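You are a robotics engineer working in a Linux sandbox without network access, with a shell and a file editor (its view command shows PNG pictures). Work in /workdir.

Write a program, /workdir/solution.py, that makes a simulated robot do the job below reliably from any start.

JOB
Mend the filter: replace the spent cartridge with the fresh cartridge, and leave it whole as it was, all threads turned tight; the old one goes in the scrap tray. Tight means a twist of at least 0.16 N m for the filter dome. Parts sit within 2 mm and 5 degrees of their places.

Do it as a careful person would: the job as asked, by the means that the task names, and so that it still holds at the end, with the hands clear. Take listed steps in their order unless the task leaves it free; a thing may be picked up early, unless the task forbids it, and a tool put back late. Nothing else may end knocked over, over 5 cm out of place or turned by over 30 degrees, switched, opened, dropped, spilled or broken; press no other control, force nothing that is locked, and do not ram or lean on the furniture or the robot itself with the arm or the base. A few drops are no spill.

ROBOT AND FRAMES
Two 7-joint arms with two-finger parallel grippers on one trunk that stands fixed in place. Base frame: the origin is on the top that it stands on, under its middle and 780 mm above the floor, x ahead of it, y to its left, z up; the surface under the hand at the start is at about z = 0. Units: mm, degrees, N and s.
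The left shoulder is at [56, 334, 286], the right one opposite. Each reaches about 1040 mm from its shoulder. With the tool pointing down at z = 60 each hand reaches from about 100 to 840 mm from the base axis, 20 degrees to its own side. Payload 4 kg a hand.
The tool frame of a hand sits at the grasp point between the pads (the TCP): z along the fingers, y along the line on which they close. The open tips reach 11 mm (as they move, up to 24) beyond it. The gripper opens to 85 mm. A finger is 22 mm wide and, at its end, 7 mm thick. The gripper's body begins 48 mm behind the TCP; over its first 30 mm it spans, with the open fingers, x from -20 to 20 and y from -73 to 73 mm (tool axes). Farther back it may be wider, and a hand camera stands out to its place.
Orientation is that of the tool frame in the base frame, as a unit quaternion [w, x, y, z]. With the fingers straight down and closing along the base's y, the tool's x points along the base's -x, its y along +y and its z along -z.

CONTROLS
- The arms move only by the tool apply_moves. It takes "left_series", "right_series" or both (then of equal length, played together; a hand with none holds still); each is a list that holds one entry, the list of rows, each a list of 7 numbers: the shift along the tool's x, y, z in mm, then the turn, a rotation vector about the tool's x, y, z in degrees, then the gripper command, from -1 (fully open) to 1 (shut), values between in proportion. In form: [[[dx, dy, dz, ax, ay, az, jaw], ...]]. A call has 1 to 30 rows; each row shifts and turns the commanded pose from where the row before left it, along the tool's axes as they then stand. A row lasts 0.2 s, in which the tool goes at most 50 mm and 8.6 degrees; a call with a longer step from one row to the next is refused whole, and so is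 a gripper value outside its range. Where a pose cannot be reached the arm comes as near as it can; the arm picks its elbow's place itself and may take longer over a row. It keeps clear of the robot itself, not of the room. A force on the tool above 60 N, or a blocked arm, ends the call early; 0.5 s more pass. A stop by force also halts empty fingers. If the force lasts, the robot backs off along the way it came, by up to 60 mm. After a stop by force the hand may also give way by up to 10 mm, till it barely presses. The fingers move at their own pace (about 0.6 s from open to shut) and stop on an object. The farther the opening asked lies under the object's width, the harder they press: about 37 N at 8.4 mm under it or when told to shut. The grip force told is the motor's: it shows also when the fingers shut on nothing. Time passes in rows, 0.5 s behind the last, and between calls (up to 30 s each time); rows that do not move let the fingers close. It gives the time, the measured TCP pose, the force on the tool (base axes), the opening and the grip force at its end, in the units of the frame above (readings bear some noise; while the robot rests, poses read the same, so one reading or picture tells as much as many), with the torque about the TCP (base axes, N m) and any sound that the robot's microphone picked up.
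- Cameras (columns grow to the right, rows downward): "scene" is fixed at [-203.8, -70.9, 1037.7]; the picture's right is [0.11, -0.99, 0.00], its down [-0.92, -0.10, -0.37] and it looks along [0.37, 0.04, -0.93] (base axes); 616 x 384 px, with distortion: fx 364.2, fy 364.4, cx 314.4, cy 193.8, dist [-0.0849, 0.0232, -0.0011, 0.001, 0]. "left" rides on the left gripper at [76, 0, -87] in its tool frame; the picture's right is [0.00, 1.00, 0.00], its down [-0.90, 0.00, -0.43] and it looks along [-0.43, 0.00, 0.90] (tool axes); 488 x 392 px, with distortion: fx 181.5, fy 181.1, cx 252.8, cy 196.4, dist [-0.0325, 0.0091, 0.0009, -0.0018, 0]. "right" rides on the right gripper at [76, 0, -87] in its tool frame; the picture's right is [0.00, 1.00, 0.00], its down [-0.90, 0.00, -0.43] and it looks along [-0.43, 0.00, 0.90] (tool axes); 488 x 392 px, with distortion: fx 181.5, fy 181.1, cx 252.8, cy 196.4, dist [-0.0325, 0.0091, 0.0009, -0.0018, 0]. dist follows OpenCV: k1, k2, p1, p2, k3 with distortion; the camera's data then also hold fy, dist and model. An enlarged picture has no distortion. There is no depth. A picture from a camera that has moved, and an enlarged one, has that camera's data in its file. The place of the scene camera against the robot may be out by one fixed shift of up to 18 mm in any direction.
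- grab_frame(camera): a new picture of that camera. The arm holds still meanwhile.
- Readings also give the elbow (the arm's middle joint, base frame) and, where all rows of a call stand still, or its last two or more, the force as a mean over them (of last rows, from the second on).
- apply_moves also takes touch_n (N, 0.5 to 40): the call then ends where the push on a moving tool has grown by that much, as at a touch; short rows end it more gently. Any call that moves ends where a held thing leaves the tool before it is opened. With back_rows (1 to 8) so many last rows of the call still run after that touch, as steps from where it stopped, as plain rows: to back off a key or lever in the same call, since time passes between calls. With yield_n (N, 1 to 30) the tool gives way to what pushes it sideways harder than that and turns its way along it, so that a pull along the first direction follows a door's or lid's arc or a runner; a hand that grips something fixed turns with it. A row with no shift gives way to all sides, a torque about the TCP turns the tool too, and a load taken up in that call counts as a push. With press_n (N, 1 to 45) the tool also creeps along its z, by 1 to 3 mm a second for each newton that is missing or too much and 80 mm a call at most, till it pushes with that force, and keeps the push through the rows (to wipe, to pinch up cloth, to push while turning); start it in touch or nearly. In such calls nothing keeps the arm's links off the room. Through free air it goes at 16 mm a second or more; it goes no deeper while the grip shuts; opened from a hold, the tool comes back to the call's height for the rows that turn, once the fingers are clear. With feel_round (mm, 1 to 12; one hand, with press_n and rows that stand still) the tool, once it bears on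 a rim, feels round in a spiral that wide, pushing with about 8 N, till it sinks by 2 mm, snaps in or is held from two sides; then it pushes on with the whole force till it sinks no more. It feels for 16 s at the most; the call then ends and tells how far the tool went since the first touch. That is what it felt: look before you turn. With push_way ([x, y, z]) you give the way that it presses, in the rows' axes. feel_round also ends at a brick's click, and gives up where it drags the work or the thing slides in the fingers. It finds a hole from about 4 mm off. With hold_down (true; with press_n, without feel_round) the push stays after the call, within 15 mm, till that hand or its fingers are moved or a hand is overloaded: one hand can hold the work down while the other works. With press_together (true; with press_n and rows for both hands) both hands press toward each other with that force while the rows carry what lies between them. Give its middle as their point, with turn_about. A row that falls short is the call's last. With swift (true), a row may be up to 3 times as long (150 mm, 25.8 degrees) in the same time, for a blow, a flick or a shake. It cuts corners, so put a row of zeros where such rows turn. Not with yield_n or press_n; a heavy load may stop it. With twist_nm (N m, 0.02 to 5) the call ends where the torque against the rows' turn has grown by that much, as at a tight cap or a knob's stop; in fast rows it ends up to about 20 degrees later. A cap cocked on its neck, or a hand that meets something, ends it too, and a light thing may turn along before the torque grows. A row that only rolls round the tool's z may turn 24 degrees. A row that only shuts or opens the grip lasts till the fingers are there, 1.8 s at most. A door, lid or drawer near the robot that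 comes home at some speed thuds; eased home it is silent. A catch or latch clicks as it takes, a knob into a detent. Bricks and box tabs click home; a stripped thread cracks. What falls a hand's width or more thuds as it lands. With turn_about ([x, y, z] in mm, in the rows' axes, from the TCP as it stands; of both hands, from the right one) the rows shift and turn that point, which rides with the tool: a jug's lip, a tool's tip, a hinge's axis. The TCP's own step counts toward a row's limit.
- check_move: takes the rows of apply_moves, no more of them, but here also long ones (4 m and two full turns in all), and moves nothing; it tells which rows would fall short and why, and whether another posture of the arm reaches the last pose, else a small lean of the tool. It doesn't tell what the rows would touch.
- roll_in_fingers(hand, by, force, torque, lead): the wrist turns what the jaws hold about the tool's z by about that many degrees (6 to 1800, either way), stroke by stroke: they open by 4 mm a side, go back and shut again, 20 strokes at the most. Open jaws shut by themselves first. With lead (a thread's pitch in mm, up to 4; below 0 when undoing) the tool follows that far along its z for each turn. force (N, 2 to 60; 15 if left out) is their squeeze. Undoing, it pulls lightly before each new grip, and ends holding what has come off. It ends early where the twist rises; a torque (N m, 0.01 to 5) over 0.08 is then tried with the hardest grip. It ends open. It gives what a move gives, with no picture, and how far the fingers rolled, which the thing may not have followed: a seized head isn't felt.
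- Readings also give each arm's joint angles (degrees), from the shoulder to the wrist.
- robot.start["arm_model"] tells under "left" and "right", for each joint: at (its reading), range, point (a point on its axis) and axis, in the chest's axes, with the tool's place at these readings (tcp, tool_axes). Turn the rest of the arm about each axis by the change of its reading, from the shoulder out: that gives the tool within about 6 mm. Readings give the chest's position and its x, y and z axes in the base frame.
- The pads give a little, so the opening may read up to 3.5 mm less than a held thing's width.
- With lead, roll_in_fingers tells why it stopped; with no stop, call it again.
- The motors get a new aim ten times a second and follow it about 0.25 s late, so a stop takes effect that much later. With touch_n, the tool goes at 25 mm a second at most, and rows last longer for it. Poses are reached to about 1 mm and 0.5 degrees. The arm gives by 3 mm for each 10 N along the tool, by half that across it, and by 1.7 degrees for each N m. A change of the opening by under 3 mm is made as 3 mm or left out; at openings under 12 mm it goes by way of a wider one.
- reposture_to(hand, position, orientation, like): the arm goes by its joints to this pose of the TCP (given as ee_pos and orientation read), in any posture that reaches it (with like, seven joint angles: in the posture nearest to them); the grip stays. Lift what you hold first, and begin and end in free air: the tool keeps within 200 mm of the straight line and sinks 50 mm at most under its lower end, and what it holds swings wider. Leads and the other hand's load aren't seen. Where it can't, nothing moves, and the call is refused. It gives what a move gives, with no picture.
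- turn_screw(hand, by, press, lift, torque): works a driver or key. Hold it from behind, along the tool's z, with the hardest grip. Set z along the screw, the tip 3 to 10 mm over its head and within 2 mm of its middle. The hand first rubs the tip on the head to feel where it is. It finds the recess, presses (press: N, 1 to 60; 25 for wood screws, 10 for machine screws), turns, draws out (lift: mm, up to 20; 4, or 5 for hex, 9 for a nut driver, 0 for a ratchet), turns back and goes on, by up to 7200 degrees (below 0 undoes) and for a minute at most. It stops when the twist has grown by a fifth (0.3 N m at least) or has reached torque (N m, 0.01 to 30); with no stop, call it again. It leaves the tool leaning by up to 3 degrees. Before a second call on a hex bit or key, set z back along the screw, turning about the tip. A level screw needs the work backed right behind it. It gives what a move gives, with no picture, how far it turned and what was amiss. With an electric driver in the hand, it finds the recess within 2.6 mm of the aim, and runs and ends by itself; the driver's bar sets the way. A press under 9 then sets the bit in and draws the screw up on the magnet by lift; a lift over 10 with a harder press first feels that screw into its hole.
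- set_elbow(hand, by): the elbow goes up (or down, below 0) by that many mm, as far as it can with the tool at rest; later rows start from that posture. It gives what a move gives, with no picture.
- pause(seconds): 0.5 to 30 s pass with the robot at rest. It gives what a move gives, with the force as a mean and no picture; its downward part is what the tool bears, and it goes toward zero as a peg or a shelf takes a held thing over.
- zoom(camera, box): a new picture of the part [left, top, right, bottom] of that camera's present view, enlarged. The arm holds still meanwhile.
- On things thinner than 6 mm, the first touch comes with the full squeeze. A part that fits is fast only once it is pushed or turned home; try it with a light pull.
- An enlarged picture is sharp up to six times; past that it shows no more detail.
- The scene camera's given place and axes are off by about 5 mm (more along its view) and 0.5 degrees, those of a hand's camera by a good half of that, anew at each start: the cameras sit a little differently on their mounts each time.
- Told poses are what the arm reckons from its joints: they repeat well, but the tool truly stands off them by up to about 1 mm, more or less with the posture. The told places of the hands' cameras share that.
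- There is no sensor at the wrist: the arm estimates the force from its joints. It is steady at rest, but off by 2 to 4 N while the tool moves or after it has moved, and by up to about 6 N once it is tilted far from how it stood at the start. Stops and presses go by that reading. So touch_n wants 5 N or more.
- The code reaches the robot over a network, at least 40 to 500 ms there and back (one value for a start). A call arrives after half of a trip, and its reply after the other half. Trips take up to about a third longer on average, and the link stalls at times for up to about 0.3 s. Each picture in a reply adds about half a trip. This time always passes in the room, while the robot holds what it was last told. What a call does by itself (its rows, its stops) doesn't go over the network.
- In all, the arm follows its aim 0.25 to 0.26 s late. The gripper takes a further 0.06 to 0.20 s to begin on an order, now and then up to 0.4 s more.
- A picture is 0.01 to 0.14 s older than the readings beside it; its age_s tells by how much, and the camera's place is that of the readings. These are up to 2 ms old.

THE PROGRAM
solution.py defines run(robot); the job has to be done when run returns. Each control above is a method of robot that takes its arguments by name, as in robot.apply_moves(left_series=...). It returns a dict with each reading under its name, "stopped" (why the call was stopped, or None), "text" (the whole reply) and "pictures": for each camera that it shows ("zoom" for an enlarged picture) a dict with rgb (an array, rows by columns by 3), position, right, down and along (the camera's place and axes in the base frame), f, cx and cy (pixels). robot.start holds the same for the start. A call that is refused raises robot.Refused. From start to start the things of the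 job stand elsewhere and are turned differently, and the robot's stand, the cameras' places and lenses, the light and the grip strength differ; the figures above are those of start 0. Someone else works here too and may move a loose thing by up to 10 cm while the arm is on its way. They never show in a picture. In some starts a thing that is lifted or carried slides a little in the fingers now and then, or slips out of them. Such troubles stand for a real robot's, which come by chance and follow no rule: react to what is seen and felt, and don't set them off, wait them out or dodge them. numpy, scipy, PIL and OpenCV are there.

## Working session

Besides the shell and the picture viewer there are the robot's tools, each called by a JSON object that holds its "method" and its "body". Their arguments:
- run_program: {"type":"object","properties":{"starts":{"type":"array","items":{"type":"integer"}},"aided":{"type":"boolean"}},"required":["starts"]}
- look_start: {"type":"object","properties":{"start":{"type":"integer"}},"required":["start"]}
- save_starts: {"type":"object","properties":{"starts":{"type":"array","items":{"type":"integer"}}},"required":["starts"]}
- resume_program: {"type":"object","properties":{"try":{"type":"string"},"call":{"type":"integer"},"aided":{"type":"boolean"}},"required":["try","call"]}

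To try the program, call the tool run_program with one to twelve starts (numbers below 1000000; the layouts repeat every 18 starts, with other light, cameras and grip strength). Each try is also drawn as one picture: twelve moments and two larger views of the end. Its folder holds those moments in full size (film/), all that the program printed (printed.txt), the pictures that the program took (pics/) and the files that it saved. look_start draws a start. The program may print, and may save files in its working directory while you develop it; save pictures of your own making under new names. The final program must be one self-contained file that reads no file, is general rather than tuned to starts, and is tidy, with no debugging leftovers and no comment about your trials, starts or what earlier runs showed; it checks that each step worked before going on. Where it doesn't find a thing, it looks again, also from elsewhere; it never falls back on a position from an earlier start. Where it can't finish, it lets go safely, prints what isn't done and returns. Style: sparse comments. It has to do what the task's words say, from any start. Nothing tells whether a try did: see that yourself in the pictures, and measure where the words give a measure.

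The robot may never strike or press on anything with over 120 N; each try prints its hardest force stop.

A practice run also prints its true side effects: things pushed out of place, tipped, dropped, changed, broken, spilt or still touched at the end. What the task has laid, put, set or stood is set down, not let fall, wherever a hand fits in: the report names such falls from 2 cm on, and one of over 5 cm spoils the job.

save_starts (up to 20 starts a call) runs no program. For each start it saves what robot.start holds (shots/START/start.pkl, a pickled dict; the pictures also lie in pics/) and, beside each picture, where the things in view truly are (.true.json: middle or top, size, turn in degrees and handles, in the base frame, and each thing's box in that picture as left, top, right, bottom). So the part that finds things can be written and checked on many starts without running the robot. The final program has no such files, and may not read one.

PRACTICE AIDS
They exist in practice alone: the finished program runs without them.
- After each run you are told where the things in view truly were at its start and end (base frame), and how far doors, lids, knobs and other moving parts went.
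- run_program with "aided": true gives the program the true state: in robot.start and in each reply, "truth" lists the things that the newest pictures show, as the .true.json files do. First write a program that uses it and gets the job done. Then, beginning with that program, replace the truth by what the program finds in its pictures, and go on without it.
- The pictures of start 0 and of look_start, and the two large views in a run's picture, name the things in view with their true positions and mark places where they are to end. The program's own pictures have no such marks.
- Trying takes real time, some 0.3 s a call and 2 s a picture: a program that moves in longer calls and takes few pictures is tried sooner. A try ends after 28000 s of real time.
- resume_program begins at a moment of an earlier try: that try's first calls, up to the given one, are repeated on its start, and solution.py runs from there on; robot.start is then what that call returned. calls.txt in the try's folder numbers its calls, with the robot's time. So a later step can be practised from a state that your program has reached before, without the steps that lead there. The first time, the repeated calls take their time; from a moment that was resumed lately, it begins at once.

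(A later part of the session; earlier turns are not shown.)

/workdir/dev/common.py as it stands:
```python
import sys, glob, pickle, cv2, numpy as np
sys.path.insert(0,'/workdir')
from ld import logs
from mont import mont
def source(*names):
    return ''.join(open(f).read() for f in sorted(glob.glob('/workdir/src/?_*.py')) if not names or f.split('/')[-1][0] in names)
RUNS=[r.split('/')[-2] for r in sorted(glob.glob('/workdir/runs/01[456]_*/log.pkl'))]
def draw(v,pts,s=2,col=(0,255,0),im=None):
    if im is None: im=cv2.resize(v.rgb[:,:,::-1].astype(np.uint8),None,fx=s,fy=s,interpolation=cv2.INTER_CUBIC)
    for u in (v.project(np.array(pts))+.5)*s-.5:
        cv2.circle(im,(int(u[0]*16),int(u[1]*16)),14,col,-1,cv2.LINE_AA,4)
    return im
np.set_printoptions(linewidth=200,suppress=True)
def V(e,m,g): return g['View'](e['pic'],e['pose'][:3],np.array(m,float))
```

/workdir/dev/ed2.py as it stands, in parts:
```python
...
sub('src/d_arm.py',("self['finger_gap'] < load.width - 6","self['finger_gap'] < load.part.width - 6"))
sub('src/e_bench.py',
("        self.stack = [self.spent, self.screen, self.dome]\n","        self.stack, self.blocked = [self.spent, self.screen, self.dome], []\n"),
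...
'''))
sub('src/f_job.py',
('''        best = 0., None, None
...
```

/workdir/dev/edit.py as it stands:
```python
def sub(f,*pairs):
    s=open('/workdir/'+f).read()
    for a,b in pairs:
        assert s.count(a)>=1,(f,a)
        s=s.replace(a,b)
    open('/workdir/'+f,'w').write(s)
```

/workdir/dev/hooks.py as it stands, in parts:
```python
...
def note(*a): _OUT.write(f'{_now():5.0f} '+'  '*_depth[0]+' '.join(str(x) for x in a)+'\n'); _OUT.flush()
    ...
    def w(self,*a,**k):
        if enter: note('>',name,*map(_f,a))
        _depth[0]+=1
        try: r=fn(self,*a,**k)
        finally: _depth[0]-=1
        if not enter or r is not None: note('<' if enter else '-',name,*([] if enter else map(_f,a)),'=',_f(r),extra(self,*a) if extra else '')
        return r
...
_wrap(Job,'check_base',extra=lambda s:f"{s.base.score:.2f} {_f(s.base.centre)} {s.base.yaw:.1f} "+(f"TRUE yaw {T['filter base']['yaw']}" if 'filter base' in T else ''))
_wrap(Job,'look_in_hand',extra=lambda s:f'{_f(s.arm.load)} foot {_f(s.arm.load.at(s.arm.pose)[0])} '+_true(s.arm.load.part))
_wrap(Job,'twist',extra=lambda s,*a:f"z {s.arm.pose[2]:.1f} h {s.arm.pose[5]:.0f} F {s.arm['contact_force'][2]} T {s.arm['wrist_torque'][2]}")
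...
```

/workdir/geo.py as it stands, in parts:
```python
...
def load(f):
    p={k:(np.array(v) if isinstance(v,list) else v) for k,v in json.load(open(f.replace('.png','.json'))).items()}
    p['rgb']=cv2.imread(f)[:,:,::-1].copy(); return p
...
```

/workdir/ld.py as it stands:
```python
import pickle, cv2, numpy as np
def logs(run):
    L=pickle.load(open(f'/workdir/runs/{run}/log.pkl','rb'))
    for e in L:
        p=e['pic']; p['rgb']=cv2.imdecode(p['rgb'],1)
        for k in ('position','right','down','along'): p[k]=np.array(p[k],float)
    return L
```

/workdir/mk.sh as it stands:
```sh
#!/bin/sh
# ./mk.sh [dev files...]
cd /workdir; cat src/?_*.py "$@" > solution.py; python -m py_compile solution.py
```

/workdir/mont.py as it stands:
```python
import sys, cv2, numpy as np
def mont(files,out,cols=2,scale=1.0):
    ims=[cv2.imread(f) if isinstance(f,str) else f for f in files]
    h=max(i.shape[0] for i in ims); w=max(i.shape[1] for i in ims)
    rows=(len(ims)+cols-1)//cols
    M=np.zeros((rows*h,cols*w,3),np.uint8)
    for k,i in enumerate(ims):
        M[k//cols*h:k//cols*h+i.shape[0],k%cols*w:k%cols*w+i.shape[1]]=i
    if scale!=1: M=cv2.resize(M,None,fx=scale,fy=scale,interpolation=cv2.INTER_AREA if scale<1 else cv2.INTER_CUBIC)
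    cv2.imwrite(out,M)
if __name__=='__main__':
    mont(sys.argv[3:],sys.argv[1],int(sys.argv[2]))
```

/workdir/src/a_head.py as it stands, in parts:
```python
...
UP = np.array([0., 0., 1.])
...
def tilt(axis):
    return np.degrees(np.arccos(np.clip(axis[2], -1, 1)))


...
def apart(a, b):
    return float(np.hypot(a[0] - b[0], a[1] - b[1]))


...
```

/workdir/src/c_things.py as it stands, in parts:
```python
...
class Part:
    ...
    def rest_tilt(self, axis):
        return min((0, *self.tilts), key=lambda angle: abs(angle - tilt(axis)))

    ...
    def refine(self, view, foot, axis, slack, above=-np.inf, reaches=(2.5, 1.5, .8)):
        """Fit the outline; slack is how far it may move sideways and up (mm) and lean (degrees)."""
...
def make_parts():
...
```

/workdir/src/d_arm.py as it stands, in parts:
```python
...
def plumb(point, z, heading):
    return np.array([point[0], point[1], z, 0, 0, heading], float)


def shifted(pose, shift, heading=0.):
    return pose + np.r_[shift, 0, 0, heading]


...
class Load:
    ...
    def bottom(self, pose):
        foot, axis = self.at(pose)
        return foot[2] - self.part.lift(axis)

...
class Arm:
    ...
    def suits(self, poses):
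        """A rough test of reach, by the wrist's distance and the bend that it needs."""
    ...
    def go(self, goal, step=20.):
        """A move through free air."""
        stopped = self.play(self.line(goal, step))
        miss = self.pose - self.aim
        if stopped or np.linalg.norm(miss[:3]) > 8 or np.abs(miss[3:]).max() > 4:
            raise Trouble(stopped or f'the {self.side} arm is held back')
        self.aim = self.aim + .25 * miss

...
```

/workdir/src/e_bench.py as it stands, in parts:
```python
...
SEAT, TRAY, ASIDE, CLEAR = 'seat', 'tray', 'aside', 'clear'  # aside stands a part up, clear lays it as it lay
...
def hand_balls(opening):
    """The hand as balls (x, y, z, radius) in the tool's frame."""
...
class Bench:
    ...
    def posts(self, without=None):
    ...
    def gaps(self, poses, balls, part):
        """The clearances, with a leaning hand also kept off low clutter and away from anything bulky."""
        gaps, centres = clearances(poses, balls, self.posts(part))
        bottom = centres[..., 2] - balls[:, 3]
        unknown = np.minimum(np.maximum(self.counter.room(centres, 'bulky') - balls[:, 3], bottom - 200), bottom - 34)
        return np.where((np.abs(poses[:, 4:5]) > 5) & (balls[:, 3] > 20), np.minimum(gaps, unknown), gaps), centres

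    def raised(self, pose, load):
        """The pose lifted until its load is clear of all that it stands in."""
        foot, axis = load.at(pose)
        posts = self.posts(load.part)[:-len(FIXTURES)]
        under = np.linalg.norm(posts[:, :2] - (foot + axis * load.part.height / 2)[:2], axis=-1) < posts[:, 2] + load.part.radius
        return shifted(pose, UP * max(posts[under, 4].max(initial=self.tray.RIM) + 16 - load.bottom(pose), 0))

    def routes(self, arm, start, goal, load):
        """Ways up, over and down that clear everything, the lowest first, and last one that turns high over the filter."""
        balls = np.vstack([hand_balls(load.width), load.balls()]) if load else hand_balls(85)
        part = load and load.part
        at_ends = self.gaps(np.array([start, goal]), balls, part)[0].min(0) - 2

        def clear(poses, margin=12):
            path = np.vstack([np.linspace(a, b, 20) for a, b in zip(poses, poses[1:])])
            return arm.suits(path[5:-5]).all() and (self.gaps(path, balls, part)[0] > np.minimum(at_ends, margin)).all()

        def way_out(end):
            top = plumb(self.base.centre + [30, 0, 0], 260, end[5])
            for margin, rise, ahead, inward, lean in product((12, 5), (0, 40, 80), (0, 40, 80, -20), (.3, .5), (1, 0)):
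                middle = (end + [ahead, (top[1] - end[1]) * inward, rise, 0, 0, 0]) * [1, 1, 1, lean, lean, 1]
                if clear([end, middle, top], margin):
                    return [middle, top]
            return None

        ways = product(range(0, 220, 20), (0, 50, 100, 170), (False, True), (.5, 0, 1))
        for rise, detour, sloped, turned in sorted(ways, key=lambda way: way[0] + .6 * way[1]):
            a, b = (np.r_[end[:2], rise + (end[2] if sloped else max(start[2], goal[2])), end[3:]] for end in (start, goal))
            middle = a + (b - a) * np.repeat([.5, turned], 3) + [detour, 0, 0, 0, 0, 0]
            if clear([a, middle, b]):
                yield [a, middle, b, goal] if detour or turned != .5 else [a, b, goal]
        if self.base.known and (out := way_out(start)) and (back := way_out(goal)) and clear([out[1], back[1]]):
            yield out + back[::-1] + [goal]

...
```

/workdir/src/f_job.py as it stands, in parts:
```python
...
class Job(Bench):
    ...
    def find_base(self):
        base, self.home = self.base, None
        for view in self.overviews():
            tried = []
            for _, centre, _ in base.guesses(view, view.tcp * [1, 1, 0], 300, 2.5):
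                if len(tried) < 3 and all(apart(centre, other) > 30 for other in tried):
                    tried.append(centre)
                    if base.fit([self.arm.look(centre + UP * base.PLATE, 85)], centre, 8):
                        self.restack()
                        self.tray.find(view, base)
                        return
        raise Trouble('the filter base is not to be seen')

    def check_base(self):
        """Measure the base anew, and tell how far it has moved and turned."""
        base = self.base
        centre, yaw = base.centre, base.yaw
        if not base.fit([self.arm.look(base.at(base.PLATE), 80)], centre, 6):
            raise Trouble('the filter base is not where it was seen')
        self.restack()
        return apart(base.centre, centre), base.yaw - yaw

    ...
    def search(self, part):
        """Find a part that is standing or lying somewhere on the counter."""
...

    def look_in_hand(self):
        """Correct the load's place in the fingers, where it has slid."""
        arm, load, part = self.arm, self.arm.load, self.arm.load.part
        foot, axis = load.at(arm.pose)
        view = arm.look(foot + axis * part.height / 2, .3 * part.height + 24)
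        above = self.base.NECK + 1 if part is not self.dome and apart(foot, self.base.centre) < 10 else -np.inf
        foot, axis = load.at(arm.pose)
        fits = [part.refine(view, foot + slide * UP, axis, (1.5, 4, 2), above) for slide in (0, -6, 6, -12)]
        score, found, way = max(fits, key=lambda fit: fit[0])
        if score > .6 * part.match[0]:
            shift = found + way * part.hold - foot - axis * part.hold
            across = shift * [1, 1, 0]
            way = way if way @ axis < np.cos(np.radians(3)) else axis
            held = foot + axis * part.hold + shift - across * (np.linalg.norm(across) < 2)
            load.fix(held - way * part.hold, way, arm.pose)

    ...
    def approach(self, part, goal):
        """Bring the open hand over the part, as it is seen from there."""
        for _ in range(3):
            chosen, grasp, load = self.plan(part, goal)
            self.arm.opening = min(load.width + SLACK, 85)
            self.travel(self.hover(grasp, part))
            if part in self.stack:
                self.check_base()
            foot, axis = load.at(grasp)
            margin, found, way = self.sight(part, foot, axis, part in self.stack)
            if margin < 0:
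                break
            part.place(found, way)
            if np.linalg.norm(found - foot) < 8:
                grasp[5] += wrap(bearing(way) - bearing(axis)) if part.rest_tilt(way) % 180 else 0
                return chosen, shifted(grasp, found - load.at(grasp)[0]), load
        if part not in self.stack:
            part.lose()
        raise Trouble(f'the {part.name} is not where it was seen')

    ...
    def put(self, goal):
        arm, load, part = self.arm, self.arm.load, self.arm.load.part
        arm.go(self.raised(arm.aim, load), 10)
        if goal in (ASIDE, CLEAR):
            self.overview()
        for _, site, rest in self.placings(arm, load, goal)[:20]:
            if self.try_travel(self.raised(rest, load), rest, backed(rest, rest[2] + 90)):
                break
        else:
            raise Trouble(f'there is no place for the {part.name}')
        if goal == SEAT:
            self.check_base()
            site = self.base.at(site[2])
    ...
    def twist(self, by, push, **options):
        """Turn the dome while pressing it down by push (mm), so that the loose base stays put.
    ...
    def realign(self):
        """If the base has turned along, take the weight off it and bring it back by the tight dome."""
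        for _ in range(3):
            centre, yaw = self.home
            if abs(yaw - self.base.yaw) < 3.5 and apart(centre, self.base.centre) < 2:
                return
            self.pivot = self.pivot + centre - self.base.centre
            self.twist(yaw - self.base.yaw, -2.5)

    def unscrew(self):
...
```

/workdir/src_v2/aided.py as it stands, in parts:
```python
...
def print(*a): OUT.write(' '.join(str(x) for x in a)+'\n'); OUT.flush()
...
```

View /workdir/runs/030_start51/film.png

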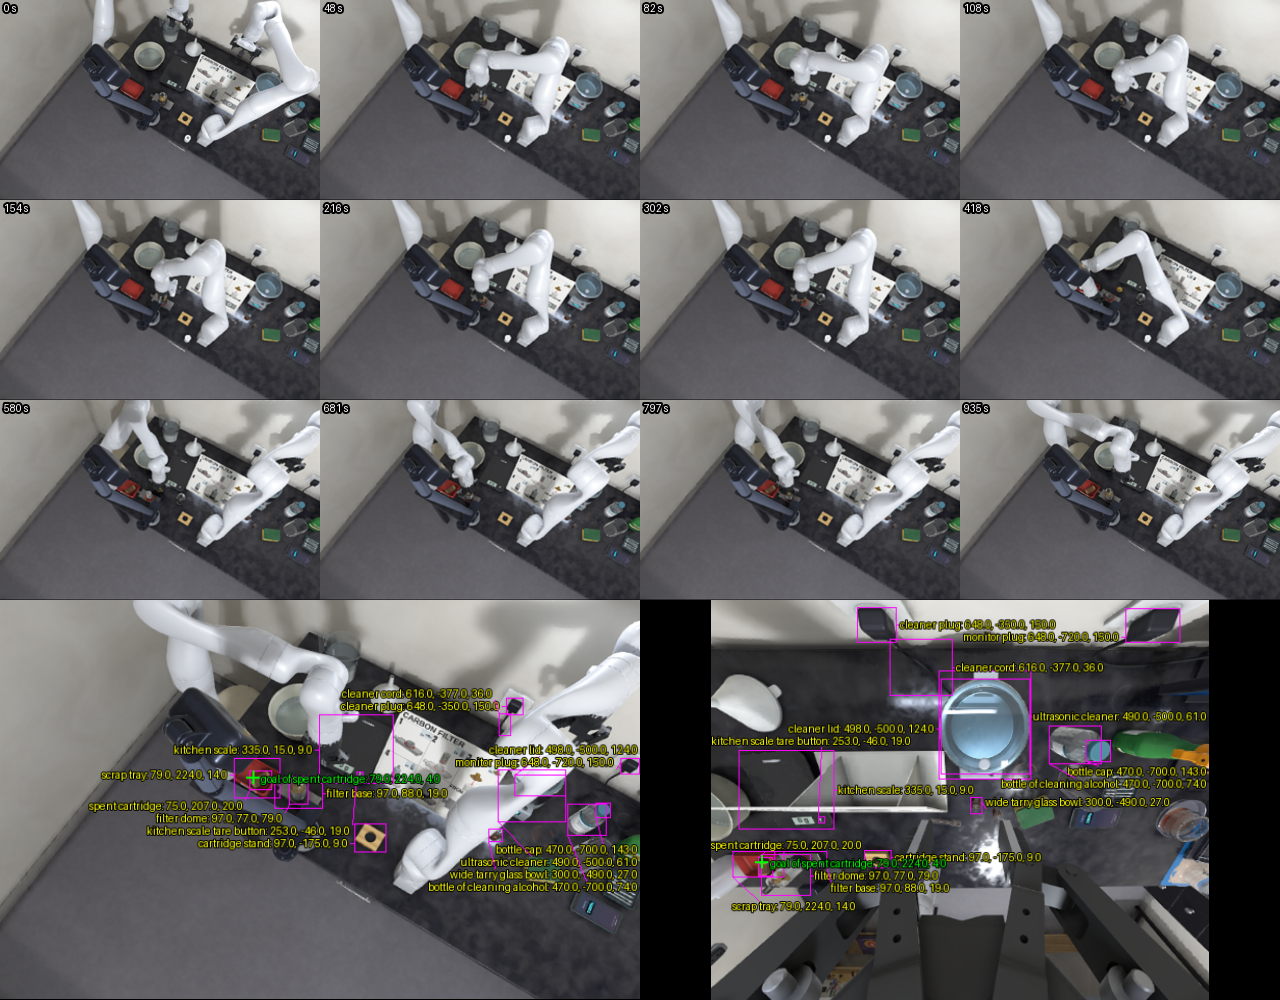

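```bash
cd /workdir/dev; cat > t35.py <<'E'
from common import *
import re
exec(source()); H={'dome':118,'brass screen':24,'spent cartridge':62,'fresh cartridge':62}; NM={'dome':'filter dome'}
for r in sorted(glob.glob('/workdir/runs/0[23]*/log.txt')):
    name=r.split('/')[-2]; out=[]; nom=None; part=None
    for l in open(r):
        m=re.search(r'> take (\w+)',l)
        if m: part=m.group(1)
        m=re.search(r'< plan = .*foot \[([^\]]*)\]',l)
        if m: nom=np.array(m.group(1).split(),float)
        m=re.search(r'look_in_hand.*?foot \[([^\]]*)\]\) foot \[([^\]]*)\] TRUE mid \[([^\]]*)\] tilt (\d+) foot_z ([-\d.]+)',l)
        if m and nom is not None:
            f=np.array(m.group(1).split(),float); w=np.array(m.group(2).split(','),float)
            err=w[2]-float(m.group(5)) if int(m.group(4))<8 else 0
            if np.abs(f-nom).max()>4.5 or abs(err)>4.5: out.append(f'{l.split()[0]}:{part} d{(f-nom).round().astype(int).tolist()} err{err:.0f} t{m.group(4)}')
        if 'left the tool' in l: out.append(f'{l.split()[0]}:{part} LOST '+re.search(r'row \d+',l).group(0))
    if out: print(name,out[:4])
E
python t35.py | cut -c1-230
```

```text
020_start6 ['375:fresh d[0, 0, 8] err-0 t0', '385:fresh d[0, 0, 7] err1 t0', '413:brass d[0, 0, 6] err1 t1', '419:brass d[0, 0, 6] err1 t0']
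020_start8 ['329:brass d[0, 0, 6] err-1 t0', '340:brass d[0, 0, 6] err-1 t0']
024_start32 ['509:dome LOST row 5']
025_start6 ['615:spent d[1, 0, 5] err0 t96', '631:spent d[1, 0, 6] err0 t94', '641:spent d[1, 0, 6] err0 t94', '657:spent d[1, 0, 6] err0 t94']
026_start13 ['244:dome LOST row 5']
028_start13 ['1280:fresh d[6, -6, -2] err0 t91', '1291:fresh d[6, -6, -2] err0 t91', '1298:fresh d[6, -6, -2] err0 t91', '1311:fresh d[6, -6, -2] err0 t91']
028_start5 ['824:dome d[-4, 0, 2] err-5 t0', '886:dome LOST row 5']
029_start13 ['248:dome d[0, 0, 6] err-1 t0', '264:dome d[0, 0, 6] err-1 t0', '298:brass d[0, 0, 11] err-2 t1', '310:brass d[0, 0, 11] err-2 t1']
029_start38 ['242:dome d[0, 0, 8] err-1 t0', '261:dome d[0, 0, 7] err-1 t0']
029_start45 ['326:brass LOST row 4']
030_start51 ['361:spent LOST row 9']
```

```bash
cd /workdir/dev; cat > t36.py <<'E'
import os; os.environ['OMP_NUM_THREADS']='1'; os.environ['OPENBLAS_NUM_THREADS']='1'
from t14 import *
import multiprocessing as mp
cv2.setNumThreads(1)
P={p.name:p for p in make_parts()}; NM={'dome':'filter dome'}
def one(run):
    out=[]; prev=None
    for e in logs(run):
        if not e['tag'].endswith('put/look_in_hand') or not e['load']: continue
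        name,foot,axis=e['load']; part=P[name]; t=e['truth'].get(NM.get(name,name))
        if not t or t['tilt']>6 or tilt(axis)>6: continue
        v=V(e,e['mount'],G); true=t['centre'][2]-part.height/2
        above=39 if name!='dome' and apart(foot,(117,-5))<10 else -np.inf
        for off in (0,15,24):
            if name=='brass screen' and off>15: continue
            f=np.r_[foot[:2],true+off]
            fits=[part.refine(v,f+s*UP,axis,(1.5,4,2),above) for s in SL]
            sc,found,way=max(fits,key=lambda f:f[0])
            out.append((name,off,found[2]-true,sc/part.match[0],apart(found,foot),run))
    return out
SL=(0,6,-6,-12,-18,-24)
runs=[r.split('/')[-2] for r in sorted(glob.glob('/workdir/runs/02[4789]_*/log.pkl'))]
with mp.Pool(2) as p: res=sum(p.map(one,runs,1),[])
for name in P:
    for off in (0,15,24):
        a=np.array([r[2:5] for r in res if r[0]==name and r[1]==off])
        if len(a): print(name,off,len(a),'err pct',np.percentile(a[:,0],[0,5,50,95,100]).round(1),'score min %.2f'%a[:,1].min(),'side max %.1f'%a[:,2].max(),'bad',int((abs(a[:,0])>4).sum()))
E
time python t36.py
```

```text
dome 0 54 err pct [-5.  -1.6 -0.3  0.5  0.9] score min 1.08 side max 3.0 bad 1
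dome 15 54 err pct [-3.4 -2.2  0.1  1.8  2. ] score min 1.00 side max 3.0 bad 0
dome 24 54 err pct [-1.9 -1.2 -0.2  0.5  0.9] score min 1.05 side max 3.0 bad 0
brass screen 0 50 err pct [-2.7 -2.  -1.1 -0.   0.4] score min 0.50 side max 2.0 bad 0
brass screen 15 50 err pct [-2.5 -2.  -1.  -0.1  0.4] score min 0.49 side max 1.9 bad 0
spent cartridge 0 28 err pct [-2.5 -2.4 -1.1  0.6  1. ] score min 1.16 side max 2.0 bad 0
spent cartridge 15 28 err pct [-2.5 -2.  -1.1 -0.5  0.2] score min 1.25 side max 2.0 bad 0
spent cartridge 24 28 err pct [-2.5 -2.4 -1.1  0.6  1. ] score min 1.16 side max 2.0 bad 0
fresh cartridge 0 28 err pct [-2.3 -1.8 -1.  -0.1 -0.1] score min 1.03 side max 1.8 bad 0
fresh cartridge 15 28 err pct [-2.3 -2.1 -1.1 -0.2 -0.1] score min 1.03 side max 3.5 bad 0
fresh cartridge 24 28 err pct [-2.2 -1.8 -1.  -0.1 -0.1] score min 1.03 side max 1.8 bad 0
real	1m45.266s
user	3m21.516s
sys	0m2.620s
```

```bash
cd /workdir/dev; cat > ed3.py <<'E'
from edit import sub
sub('src/e_bench.py',
('''        """The pose lifted until its load is clear of all that it stands in."""''','''        """The pose lifted until its load is clear of all that it stands in, even if it should slide a little."""'''),
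("max(posts[under, 4].max(initial=self.tray.RIM) + 16 - load.bottom(pose), 0))","max(posts[under, 4].max(initial=self.base.PLATE) + 30 - load.bottom(pose), 0))"),
('''        at_ends = self.gaps(np.array([start, goal]), balls, part)[0].min(0) - 2

        def clear(poses, margin=12):
            path = np.vstack([np.linspace(a, b, 20) for a, b in zip(poses, poses[1:])])
            return arm.suits(path[5:-5]).all() and (self.gaps(path, balls, part)[0] > np.minimum(at_ends, margin)).all()
''','''        at_ends = self.gaps(np.array([start, goal]), balls, part)[0].min(0) - 2
        sinking = np.where(np.arange(len(balls)) < len(hand_balls(0)), 0, 10)

        def clear(poses, margin=12):
            path = np.vstack([np.linspace(a, b, 20) for a, b in zip(poses, poses[1:])])
            need = np.minimum(at_ends, margin + sinking)
            return arm.suits(path[5:-5]).all() and (self.gaps(path, balls, part)[0] > need).all()
'''))
sub('src/f_job.py',
('''    def look_in_hand(self):
        """Correct the load's place in the fingers, where it has slid."""''','''    def look_in_hand(self, least=0):
        """Correct the load's place in the fingers, where it has slid by more than least."""'''),
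("for slide in (0, -6, 6, -12)]","for slide in (0, 6, -6, -12, -18, -24)]"),
('''        if score > .6 * part.match[0]:
            shift = found + way * part.hold - foot - axis * part.hold
''','''        shift = found + way * part.hold - foot - axis * part.hold
        if score > .6 * part.match[0] and np.linalg.norm(shift) > least:
'''),
('''        arm.go(self.raised(arm.aim, load), 10)
        if goal in (ASIDE, CLEAR):
''','''        for _ in range(3):
            arm.go(self.raised(arm.aim, load), 10)
            self.look_in_hand(5)
            if self.raised(arm.aim, load)[2] < arm.aim[2] + 4:
                break
        if goal in (ASIDE, CLEAR):
'''),
("        base, self.home = self.base, None\n","        base = self.base\n"),
('''        """If the base has turned along, take the weight off it and bring it back by the tight dome."""
        for _ in range(3):
            centre, yaw = self.home
            if abs(yaw - self.base.yaw) < 3.5 and apart(centre, self.base.centre) < 2:
                return
            self.pivot = self.pivot + centre - self.base.centre
            self.twist(yaw - self.base.yaw, -2.5)
''','''        """If the base has turned or shifted, take the weight off it and bring it back by the tight dome."""
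        arm, base, (centre, yaw) = self.arm, self.base, self.home
        for _ in range(3):
            if abs(yaw - base.yaw) < 3.5 and apart(centre, base.centre) < 2:
                return
            arm.go(plumb(self.pivot, self.grip_height + 2.5, arm.aim[5]))
            self.pivot, base.centre = self.pivot + centre - base.centre, centre
            arm.go(plumb(self.pivot, self.grip_height + 2.5, arm.aim[5]), 5)
            self.twist(yaw - base.yaw, -2.5)
'''))
E
python ed3.py; cd ..; ./mk.sh; cd dev; python t14.py
```

```text
0 (44, -76) do[187 -95] br[187  35] | [('l', 75), ('r', 96)] 0/-72>0/0 z124d [290, 290, 117] 5.4s
1 (192, -173) do[177  95] br[197 -35] | [('l', 35), ('r', 49)] 0/-55>0/0 z124 [290, 290, 117] 5.3s
2 (0, -254) do[187 -95] br[187  35] | [('l', 90), ('r', 119)] 15/-225>15/30 z124d [290, 290, 290, 117] 5.8s
3 (30, -85) do[187 -95] br[187  35] | [('l', 61), ('r', 84)] 0/-84>0/0 z124d [290, 290, 117] 5.7s
4 (167, -206) do[177  95] br[197 -35] | [('l', 39), ('r', 51)] 0/-28>0/0 z124 [290, 290, 117] 5.8s
5 (176, -174) do[177  95] br[197 -35] | [('l', 40), ('r', 50)] 0/-17>0/0 z124 [290, 290, 117] 5.6s
6 (181, 148) do[187 -95] br[187  35] | [('r', 30), ('l', 56)] 0/-15>0/9 z124 [290, 290, 117] 5.3s
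7 (168, -108) do[177  95] br[197 -15] | [('r', 30), ('l', 38)] 0/-36>0/9 z124 [290, 290, 117] 4.9s
8 (120, -260) do[187 -95] br[187  35] | [('l', 64), ('r', 87)] 15/36>15/30 z124 [290, 290, 117] 4.9s
9 (28, -241) do[187 -95] br[187  35] | [('l', 91), ('r', 120)] 15/-243>15/30 z104dd [290, 290, 117] 6.7s
10 (5, -205) do[187 -95] br[187  35] | [('l', 83), ('r', 112)] 15/-175>15/30 z104d [290, 290, 290, 117] 5.4s
11 (23, -240) do[187 -95] br[187  35] | [('l', 88), ('r', 120)] 15/-233>15/30 z104dd [290, 290, 117] 6.8s
12 (177, -117) do[177  95] br[197 -15] | [('r', 27), ('l', 34)] 0/-19>0/9 z124 [290, 290, 117] 4.8s
13 (172, -173) do[177  95] br[197 -35] | [('l', 41), ('r', 49)] 0/-7>0/0 z124 [290, 290, 117] 5.9s
14 (197, -129) do[177  95] br[197 -15] | [('r', 25), ('l', 32)] 0/-65>0/9 z124 [290, 290, 117] 5.7s
15 (-4, -247) do[187 -95] br[187  35] | [('l', 85), ('r', 118)] 15/-196>15/30 z104d [290, 290, 290, 117] 5.9s
16 (167, -115) do[177  95] br[197 -15] | [('r', 30), ('l', 37)] 0/-27>0/9 z124 [290, 290, 117] 5.6s
17 (187, -33) do[177  95] br[57 85] | [('r', 37), ('l', 44)] 0/-4>0/9 z124 [290, 290, 117] 5.5s
```

```bash
cd /workdir; cat > dev/drag.py <<'E'

# ---- deliberate slides and a dragged base ----
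_ap=Job.approach
def _ap2(self,part,goal):
    g,grasp,load=_ap(self,part,goal)
    return g,shifted(grasp,UP*{'dome':16,'brass screen':4}.get(part.name,14)*(part.rest_tilt(part.axis)==0)*(part is not self.dome or part in self.stack)),load
Job.approach=_ap2
_put=Job.put; _dragged=[]
def _put2(self,goal):
    if self.arm.load.part is self.spent and not _dragged and self.fresh.foot[0]>100:
        _dragged.append(1); self.arm.go(shifted(self.arm.aim,np.array([-10,60,0.])),5); note('DRAGGED')
    return _put(self,goal)
Job.put=_put2
E
./mk.sh dev/hooks.py dev/drag.py
```

```text
(no output)
```

{"method": "run_program", "body": {"starts": [40,45,47], "aided": true}}

```text
start 40: the program ran to its end; ended at 266 s after 171 calls; force stops 0; side effects: filter dome is still touched; picture: runs/031_start40/film.png
truly, at the start (base frame, mm): fresh cartridge middle [167.0, -206.0, 31.0], turned 134.0 degrees; filter dome middle [117.0, -5.0, 79.0], turned -90.0 degrees; filter scrap top [87.0, 200.0, 4.0], turned -90.0 degrees; cleaner plug middle [648.0, -350.0, 150.0], turned -90.0 degrees; measuring jug middle [560.0, 220.0, 73.0], turned 78.0 degrees; filter leaflet middle [357.0, -245.0, 115.0], turned -90.0 degrees; funnel middle [555.0, 10.0, 63.0], turned -65.0 degrees; rinsing bowl middle [320.0, 220.0, 40.0], turned -90.0 degrees; kitchen scale middle [335.0, 15.0, 9.0], turned -86.0 degrees; cleaner cord middle [616.0, -377.0, 36.0]; cleaner lid middle [498.0, -500.0, 124.0], turned to -0.0 degrees (shut 0.0, open 95.0); ultrasonic cleaner middle [490.0, -500.0, 61.0], turned -90.0 degrees; kitchen scale tare button middle [253.0, -46.0, 19.0], slid to -0.0 (shut 0.0, open 2.0); cleaner power button middle [402.0, -525.0, 59.0], slid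 to -0.0 (shut 0.0, open 2.0); tarry glass downstem middle [238.0, -404.0, 8.0], turned -97.0 degrees; wide tarry glass bowl middle [300.0, -490.0, 27.0], turned -90.0 degrees
truly, at the end (base frame, mm): fresh cartridge middle [167.0, -206.0, 31.0], turned 134.0 degrees; brass screen middle [117.0, -5.0, 89.0], turned -90.0 degrees; filter dome middle [117.0, -5.0, 174.0], turned 91.0 degrees; spent cartridge middle [117.0, -5.0, 53.0], turned -90.0 degrees; filter scrap top [87.0, 200.0, 4.0], turned -90.0 degrees; filter base middle [117.0, 6.0, 19.0], turned -90.0 degrees; kitchen scale tare button middle [253.0, -46.0, 19.0], slid to -0.0 (shut 0.0, open 2.0); cartridge stand middle [97.0, -175.0, 9.0], turned -90.0 degrees; scrap tray middle [87.0, 200.0, 14.0], turned -90.0 degrees; kitchen scale middle [335.0, 15.0, 9.0], turned -86.0 degrees; rinsing bowl middle [320.0, 220.0, 40.0], turned -90.0 degrees; filter leaflet middle [357.0, -245.0, 115.0], turned -90.0 degrees; measuring jug middle [560.0, 220.0, 73.0], turned 78.0 degrees
truly, parts that move: cleaner lid turns from 0 (shut) to 95 (open) degrees: -0 at the start, -0 to -0 on the way, -0 at the end; kitchen scale tare button slides from 0 (shut) to 2 (open) mm: -0 at the start, -0 to -0 on the way, -0 at the end; cleaner power button slides from 0 (shut) to 2 (open) mm: -0 at the start, -0 to -0 on the way, -0 at the end; top desk drawer unit drawer slides from 0 (shut) to 405 (open) mm: 0 at the start, 0 to 0 on the way, 0 at the end
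ilogue(_J[0])
    ~~~~^^^^^^^
  File "solution.py", line 1410, in run
    if job.step():
       ~~~~~~~~^^
  File "solution.py", line 1366, in step
    self.put(self.take(top, TRAY if top is self.spent else ASIDE))
    ~~~~~~~~^^^^^^^^^^^^^^^^^^^^^^^^^^^^^^^^^^^^^^^^^^^^^^^^^^^^^^
  File "solution.py", line 1505, in _put2
    return _put(self,goal)
  File "solution.py", line 1442, in w
    try: r=fn(self,*a,**k)
           ~~^^^^^^^^^^^^^
  File "solution.py", line 1203, in put
    self.look_in_hand(5)
    ~~~~~~~~~~~~~~~~~^^^
  File "solution.py", line 1444, in w
    if not enter or r is not None: note('<' if enter else '-',name,*([] if enter else map(_f,a)),'=',_f(r),extra(self,*a) if extra else '')
                                                                                                           ~~~~~^^^^^^^^^
TypeError: <lambda>() takes 1 positional argument but 2 were given

start 45: the program ran to its end; ended at 259 s after 167 calls; force stops 0; side effects: filter dome is still touched; picture: runs/031_start45/film.png
truly, at the start (base frame, mm): fresh cartridge middle [28.0, -241.0, 31.0], turned -103.0 degrees; filter dome middle [117.0, -5.0, 79.0], turned -90.0 degrees; filter scrap top [87.0, 200.0, 4.0], turned -90.0 degrees; cleaner plug middle [648.0, -350.0, 150.0], turned -90.0 degrees; filter leaflet middle [357.0, -245.0, 115.0], turned -90.0 degrees; measuring jug middle [560.0, 220.0, 73.0], turned 78.0 degrees; cleaner lid middle [498.0, -500.0, 124.0], turned to -0.0 degrees (shut 0.0, open 95.0); funnel middle [555.0, 10.0, 63.0], turned -65.0 degrees; rinsing bowl middle [320.0, 220.0, 40.0], turned -90.0 degrees; kitchen scale middle [335.0, 15.0, 9.0], turned -86.0 degrees; cleaner cord middle [616.0, -377.0, 36.0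]; ultrasonic cleaner middle [490.0, -500.0, 61.0], turned -90.0 degrees; cleaner power button middle [402.0, -525.0, 59.0], slid to -0.0 (shut 0.0, open 2.0); wide tarry glass bowl middle [300.0, -490.0, 27.0], turned -90.0 degrees; kitchen scale tare button middle [253.0, -46.0, 19.0], slid to -0.0 (shut 0.0, open 2.0); tarry glass downstem middle [238.0, -404.0, 8.0], turned -97.0 degrees
truly, at the end (base frame, mm): fresh cartridge middle [28.0, -241.0, 31.0], turned -103.0 degrees; brass screen middle [117.0, -5.0, 89.0], turned -90.0 degrees; filter dome middle [117.0, -5.0, 174.0], turned 92.0 degrees; spent cartridge middle [117.0, -5.0, 53.0], turned -90.0 degrees; filter scrap top [87.0, 200.0, 4.0], turned -90.0 degrees; filter base middle [117.0, 6.0, 19.0], turned -90.0 degrees; kitchen scale tare button middle [253.0, -46.0, 19.0], slid to -0.0 (shut 0.0, open 2.0); cartridge stand middle [97.0, -175.0, 9.0], turned -90.0 degrees; scrap tray middle [87.0, 200.0, 14.0], turned -90.0 degrees; kitchen scale middle [335.0, 15.0, 9.0], turned -86.0 degrees; rinsing bowl middle [320.0, 220.0, 40.0], turned -90.0 degrees; filter leaflet middle [357.0, -245.0, 115.0], turned -90.0 degrees; measuring jug middle [560.0, 220.0, 73.0], turned 78.0 degrees
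truly, parts that move: cleaner lid turns from 0 (shut) to 95 (open) degrees: -0 at the start, -0 to -0 on the way, -0 at the end; cleaner power button slides from 0 (shut) to 2 (open) mm: -0 at the start, -0 to -0 on the way, -0 at the end; kitchen scale tare button slides from 0 (shut) to 2 (open) mm: -0 at the start, -0 to -0 on the way, -0 at the end; top desk drawer unit drawer slides from 0 (shut) to 405 (open) mm: 0 at the start, 0 to 0 on the way, 0 at the end
ilogue(_J[0])
    ~~~~^^^^^^^
  File "solution.py", line 1410, in run
    if job.step():
       ~~~~~~~~^^
  File "solution.py", line 1366, in step
    self.put(self.take(top, TRAY if top is self.spent else ASIDE))
    ~~~~~~~~^^^^^^^^^^^^^^^^^^^^^^^^^^^^^^^^^^^^^^^^^^^^^^^^^^^^^^
  File "solution.py", line 1505, in _put2
    return _put(self,goal)
  File "solution.py", line 1442, in w
    try: r=fn(self,*a,**k)
           ~~^^^^^^^^^^^^^
  File "solution.py", line 1203, in put
    self.look_in_hand(5)
    ~~~~~~~~~~~~~~~~~^^^
  File "solution.py", line 1444, in w
    if not enter or r is not None: note('<' if enter else '-',name,*([] if enter else map(_f,a)),'=',_f(r),extra(self,*a) if extra else '')
                                                                                                           ~~~~~^^^^^^^^^
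TypeError: <lambda>() takes 1 positional argument but 2 were given

start 47: the program ran to its end; ended at 303 s after 173 calls; force stops 0; side effects: filter dome is still touched; picture: runs/031_start47/film.png
truly, at the start (base frame, mm): fresh cartridge middle [23.0, -240.0, 31.0], turned -98.0 degrees; filter dome middle [117.0, -5.0, 79.0], turned -90.0 degrees; filter scrap top [87.0, 200.0, 4.0], turned -90.0 degrees; cleaner plug middle [648.0, -350.0, 150.0], turned -90.0 degrees; filter leaflet middle [357.0, -245.0, 115.0], turned -90.0 degrees; cleaner lid middle [498.0, -500.0, 124.0], turned to -0.0 degrees (shut 0.0, open 95.0); measuring jug middle [560.0, 220.0, 73.0], turned 78.0 degrees; funnel middle [555.0, 10.0, 63.0], turned -65.0 degrees; cleaner cord middle [616.0, -377.0, 36.0]; kitchen scale middle [335.0, 15.0, 9.0], turned -86.0 degrees; ultrasonic cleaner middle [490.0, -500.0, 61.0], turned -90.0 degrees; rinsing bowl middle [320.0, 220.0, 40.0], turned -90.0 degrees; wide tarry glass bowl middle [300.0, -490.0, 27.0], turned -90.0 degrees; tarry glass downstem middle [238.0, -404.0, 8.0], turned -97.0 degrees; kitchen scale tare button middle [253.0, -46.0, 19.0], slid to -0.0 (shut 0.0, open 2.0); sooty glass bowl middle [270.0, -550.0, 27.0], turned -90.0 degrees
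truly, at the end (base frame, mm): fresh cartridge middle [23.0, -240.0, 31.0], turned -98.0 degrees; brass screen middle [117.0, -5.0, 89.0], turned -90.0 degrees; filter dome middle [117.0, -5.0, 174.0], turned 89.0 degrees; spent cartridge middle [117.0, -5.0, 53.0], turned -90.0 degrees; filter scrap top [87.0, 200.0, 4.0], turned -90.0 degrees; filter base middle [117.0, 6.0, 19.0], turned -90.0 degrees; kitchen scale tare button middle [253.0, -46.0, 19.0], slid to -0.0 (shut 0.0, open 2.0); cartridge stand middle [97.0, -175.0, 9.0], turned -90.0 degrees; scrap tray middle [87.0, 200.0, 14.0], turned -90.0 degrees; kitchen scale middle [335.0, 15.0, 9.0], turned -86.0 degrees; rinsing bowl middle [320.0, 220.0, 40.0], turned -90.0 degrees; filter leaflet middle [357.0, -245.0, 115.0], turned -90.0 degrees; measuring jug middle [560.0, 220.0, 73.0], turned 78.0 degrees
truly, parts that move: cleaner lid turns from 0 (shut) to 95 (open) degrees: -0 at the start, -0 to -0 on the way, -0 at the end; kitchen scale tare button slides from 0 (shut) to 2 (open) mm: -0 at the start, -0 to -0 on the way, -0 at the end
ilogue(_J[0])
    ~~~~^^^^^^^
  File "solution.py", line 1410, in run
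    if job.step():
       ~~~~~~~~^^
  File "solution.py", line 1366, in step
    self.put(self.take(top, TRAY if top is self.spent else ASIDE))
    ~~~~~~~~^^^^^^^^^^^^^^^^^^^^^^^^^^^^^^^^^^^^^^^^^^^^^^^^^^^^^^
  File "solution.py", line 1505, in _put2
    return _put(self,goal)
  File "solution.py", line 1442, in w
    try: r=fn(self,*a,**k)
           ~~^^^^^^^^^^^^^
  File "solution.py", line 1203, in put
    self.look_in_hand(5)
    ~~~~~~~~~~~~~~~~~^^^
  File "solution.py", line 1444, in w
    if not enter or r is not None: note('<' if enter else '-',name,*([] if enter else map(_f,a)),'=',_f(r),extra(self,*a) if extra else '')
                                                                                                           ~~~~~^^^^^^^^^
TypeError: <lambda>() takes 1 positional argument but 2 were given
```

```bash
cd /workdir; sed -i "s/_wrap(Job,'look_in_hand',extra=lambda s:/_wrap(Job,'look_in_hand',extra=lambda s,*a:/" dev/hooks.py; ./mk.sh dev/hooks.py dev/drag.py
```

```text
(no output)
```

{"method": "run_program", "body": {"starts": [40,45,47], "aided": true}}

```text
start 40: the program ran to its end; ended at 1072 s after 804 calls; force stops 0; side effects: none; picture: runs/032_start40/film.png
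truly, at the start (base frame, mm): fresh cartridge middle [167.0, -206.0, 31.0], turned 134.0 degrees; filter dome middle [117.0, -5.0, 79.0], turned -90.0 degrees; filter scrap top [87.0, 200.0, 4.0], turned -90.0 degrees; cleaner plug middle [648.0, -350.0, 150.0], turned -90.0 degrees; measuring jug middle [560.0, 220.0, 73.0], turned 78.0 degrees; filter leaflet middle [357.0, -245.0, 115.0], turned -90.0 degrees; funnel middle [555.0, 10.0, 63.0], turned -65.0 degrees; rinsing bowl middle [320.0, 220.0, 40.0], turned -90.0 degrees; kitchen scale middle [335.0, 15.0, 9.0], turned -86.0 degrees; cleaner cord middle [616.0, -377.0, 36.0]; cleaner lid middle [498.0, -500.0, 124.0], turned to -0.0 degrees (shut 0.0, open 95.0); ultrasonic cleaner middle [490.0, -500.0, 61.0], turned -90.0 degrees; kitchen scale tare button middle [253.0, -46.0, 19.0], slid to -0.0 (shut 0.0, open 2.0); cleaner power button middle [402.0, -525.0, 59.0], slid to -0.0 (shut 0.0, open 2.0); tarry glass downstem middle [238.0, -404.0, 8.0], turned -97.0 degrees; wide tarry glass bowl middle [300.0, -490.0, 27.0], turned -90.0 degrees
truly, at the end (base frame, mm): filter dome middle [118.0, -5.0, 79.0], turned 154.0 degrees; spent cartridge middle [96.0, 183.0, 35.0], turned -77.0 degrees; filter scrap top [87.0, 201.0, 4.0], turned -90.0 degrees; cleaner lid middle [498.0, -500.0, 124.0], turned to -0.0 degrees (shut 0.0, open 95.0); filter base middle [118.0, 6.0, 19.0], turned -91.0 degrees; kitchen scale tare button middle [253.0, -46.0, 19.0], slid to -0.0 (shut 0.0, open 2.0); cleaner plug middle [648.0, -350.0, 150.0], turned -90.0 degrees; bottle cap middle [470.0, -700.0, 143.0], turned -90.0 degrees; cartridge stand middle [97.0, -175.0, 9.0], turned -90.0 degrees; ultrasonic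 cleaner middle [490.0, -500.0, 61.0], turned -90.0 degrees; kitchen scale middle [335.0, 15.0, 9.0], turned -86.0 degrees; scrap tray middle [87.0, 201.0, 14.0], turned -90.0 degrees; wide tarry glass bowl middle [300.0, -490.0, 27.0], turned -90.0 degrees; monitor plug middle [648.0, -720.0, 150.0], turned -90.0 degrees; bottle of cleaning alcohol middle [470.0, -700.0, 74.0], turned -90.0 degrees; cleaner cord middle [616.0, -377.0, 36.0]
truly, parts that move: cleaner lid turns from 0 (shut) to 95 (open) degrees: -0 at the start, -0 to -0 on the way, -0 at the end; kitchen scale tare button slides from 0 (shut) to 2 (open) mm: -0 at the start, -0 to -0 on the way, -0 at the end; cleaner power button slides from 0 (shut) to 2 (open) mm: -0 at the start, -0 to -0 on the way, -0 at the end; top desk drawer unit drawer slides from 0 (shut) to 405 (open) mm: 0 at the start, 0 to 0 on the way, 0 at the end; glass cleaner bottle trigger turns from 0 (shut) to 20 (open) degrees: -0 at the start, -0 to -0 on the way, -0 at the end
479 Setback: the filter base is not where it was seen
663 Setback: the dome slipped out of the fingers
1072 Done: the fresh cartridge is in, the dome is tight, and the spent cartridge is in the tray.

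start 45: the program ran to its end; ended at 956 s after 704 calls; force stops 0; side effects: none; picture: runs/032_start45/film.png
truly, at the start (base frame, mm): fresh cartridge middle [28.0, -241.0, 31.0], turned -103.0 degrees; filter dome middle [117.0, -5.0, 79.0], turned -90.0 degrees; filter scrap top [87.0, 200.0, 4.0], turned -90.0 degrees; cleaner plug middle [648.0, -350.0, 150.0], turned -90.0 degrees; filter leaflet middle [357.0, -245.0, 115.0], turned -90.0 degrees; measuring jug middle [560.0, 220.0, 73.0], turned 78.0 degrees; cleaner lid middle [498.0, -500.0, 124.0], turned to -0.0 degrees (shut 0.0, open 95.0); funnel middle [555.0, 10.0, 63.0], turned -65.0 degrees; rinsing bowl middle [320.0, 220.0, 40.0], turned -90.0 degrees; kitchen scale middle [335.0, 15.0, 9.0], turned -86.0 degrees; cleaner cord middle [616.0, -377.0, 36.0]; ultrasonic cleaner middle [490.0, -500.0, 61.0], turned -90.0 degrees; cleaner power button middle [402.0, -525.0, 59.0], slid to -0.0 (shut 0.0, open 2.0); wide tarry glass bowl middle [300.0, -490.0, 27.0], turned -90.0 degrees; kitchen scale tare button middle [253.0, -46.0, 19.0], slid to -0.0 (shut 0.0, open 2.0); tarry glass downstem middle [238.0, -404.0, 8.0], turned -97.0 degrees
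truly, at the end (base frame, mm): filter dome middle [117.0, -4.0, 79.0], turned 100.0 degrees; spent cartridge middle [90.0, 183.0, 35.0], turned -53.0 degrees; filter scrap top [87.0, 200.0, 4.0], turned -90.0 degrees; cleaner lid middle [498.0, -500.0, 124.0], turned to -0.0 degrees (shut 0.0, open 95.0); filter base middle [117.0, 7.0, 19.0], turned -90.0 degrees; kitchen scale tare button middle [253.0, -46.0, 19.0], slid to -0.0 (shut 0.0, open 2.0); cleaner plug middle [648.0, -350.0, 150.0], turned -90.0 degrees; bottle cap middle [470.0, -700.0, 143.0], turned -90.0 degrees; cartridge stand middle [97.0, -175.0, 9.0], turned -90.0 degrees; ultrasonic cleaner middle [490.0, -500.0, 61.0], turned -90.0 degrees; kitchen scale middle [335.0, 15.0, 9.0], turned -86.0 degrees; scrap tray middle [87.0, 200.0, 14.0], turned -90.0 degrees; wide tarry glass bowl middle [300.0, -490.0, 27.0], turned -90.0 degrees; monitor plug middle [648.0, -720.0, 150.0], turned -90.0 degrees; bottle of cleaning alcohol middle [470.0, -700.0, 74.0], turned -90.0 degrees; rinsing bowl middle [320.0, 220.0, 40.0], turned -90.0 degrees
truly, parts that move: cleaner lid turns from 0 (shut) to 95 (open) degrees: -0 at the start, -0 to -0 on the way, -0 at the end; cleaner power button slides from 0 (shut) to 2 (open) mm: -0 at the start, -0 to -0 on the way, -0 at the end; kitchen scale tare button slides from 0 (shut) to 2 (open) mm: -0 at the start, -0 to -0 on the way, -0 at the end; top desk drawer unit drawer slides from 0 (shut) to 405 (open) mm: 0 at the start, 0 to 0 on the way, 0 at the end; glass cleaner bottle trigger turns from 0 (shut) to 20 (open) degrees: -0 at the start, -0 to -0 on the way, -0 at the end
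956 Done: the fresh cartridge is in, the dome is tight, and the spent cartridge is in the tray.

start 47: the program ran to its end; ended at 1271 s after 847 calls; force stops 0; side effects: none; picture: runs/032_start47/film.png
truly, at the start (base frame, mm): fresh cartridge middle [23.0, -240.0, 31.0], turned -98.0 degrees; filter dome middle [117.0, -5.0, 79.0], turned -90.0 degrees; filter scrap top [87.0, 200.0, 4.0], turned -90.0 degrees; cleaner plug middle [648.0, -350.0, 150.0], turned -90.0 degrees; filter leaflet middle [357.0, -245.0, 115.0], turned -90.0 degrees; cleaner lid middle [498.0, -500.0, 124.0], turned to -0.0 degrees (shut 0.0, open 95.0); measuring jug middle [560.0, 220.0, 73.0], turned 78.0 degrees; funnel middle [555.0, 10.0, 63.0], turned -65.0 degrees; cleaner cord middle [616.0, -377.0, 36.0]; kitchen scale middle [335.0, 15.0, 9.0], turned -86.0 degrees; ultrasonic cleaner middle [490.0, -500.0, 61.0], turned -90.0 degrees; rinsing bowl middle [320.0, 220.0, 40.0], turned -90.0 degrees; wide tarry glass bowl middle [300.0, -490.0, 27.0], turned -90.0 degrees; tarry glass downstem middle [238.0, -404.0, 8.0], turned -97.0 degrees; kitchen scale tare button middle [253.0, -46.0, 19.0], slid to -0.0 (shut 0.0, open 2.0); sooty glass bowl middle [270.0, -550.0, 27.0], turned -90.0 degrees
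truly, at the end (base frame, mm): filter dome middle [118.0, -5.0, 79.0], turned 79.0 degrees; spent cartridge middle [96.0, 187.0, 35.0], turned -64.0 degrees; filter scrap top [87.0, 200.0, 4.0], turned -90.0 degrees; cleaner lid middle [498.0, -500.0, 124.0], turned to -0.0 degrees (shut 0.0, open 95.0); filter base middle [118.0, 6.0, 19.0], turned -92.0 degrees; kitchen scale tare button middle [253.0, -46.0, 19.0], slid to -0.0 (shut 0.0, open 2.0); cleaner plug middle [648.0, -350.0, 150.0], turned -90.0 degrees; bottle cap middle [470.0, -700.0, 143.0], turned -90.0 degrees; cartridge stand middle [97.0, -175.0, 9.0], turned -90.0 degrees; ultrasonic cleaner middle [490.0, -500.0, 61.0], turned -90.0 degrees; kitchen scale middle [335.0, 15.0, 9.0], turned -86.0 degrees; scrap tray middle [87.0, 200.0, 14.0], turned -90.0 degrees; wide tarry glass bowl middle [300.0, -490.0, 27.0], turned -90.0 degrees; monitor plug middle [648.0, -720.0, 150.0], turned -90.0 degrees; bottle of cleaning alcohol middle [470.0, -700.0, 74.0], turned -90.0 degrees; cleaner cord middle [616.0, -377.0, 36.0]
truly, parts that move: cleaner lid turns from 0 (shut) to 95 (open) degrees: -0 at the start, -0 to -0 on the way, -0 at the end; kitchen scale tare button slides from 0 (shut) to 2 (open) mm: -0 at the start, -0 to -0 on the way, -0 at the end; glass cleaner bottle trigger turns from 0 (shut) to 20 (open) degrees: -0 at the start, -0 to -0 on the way, -0 at the end
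1270 Done: the fresh cartridge is in, the dome is tight, and the spent cartridge is in the tray.
```

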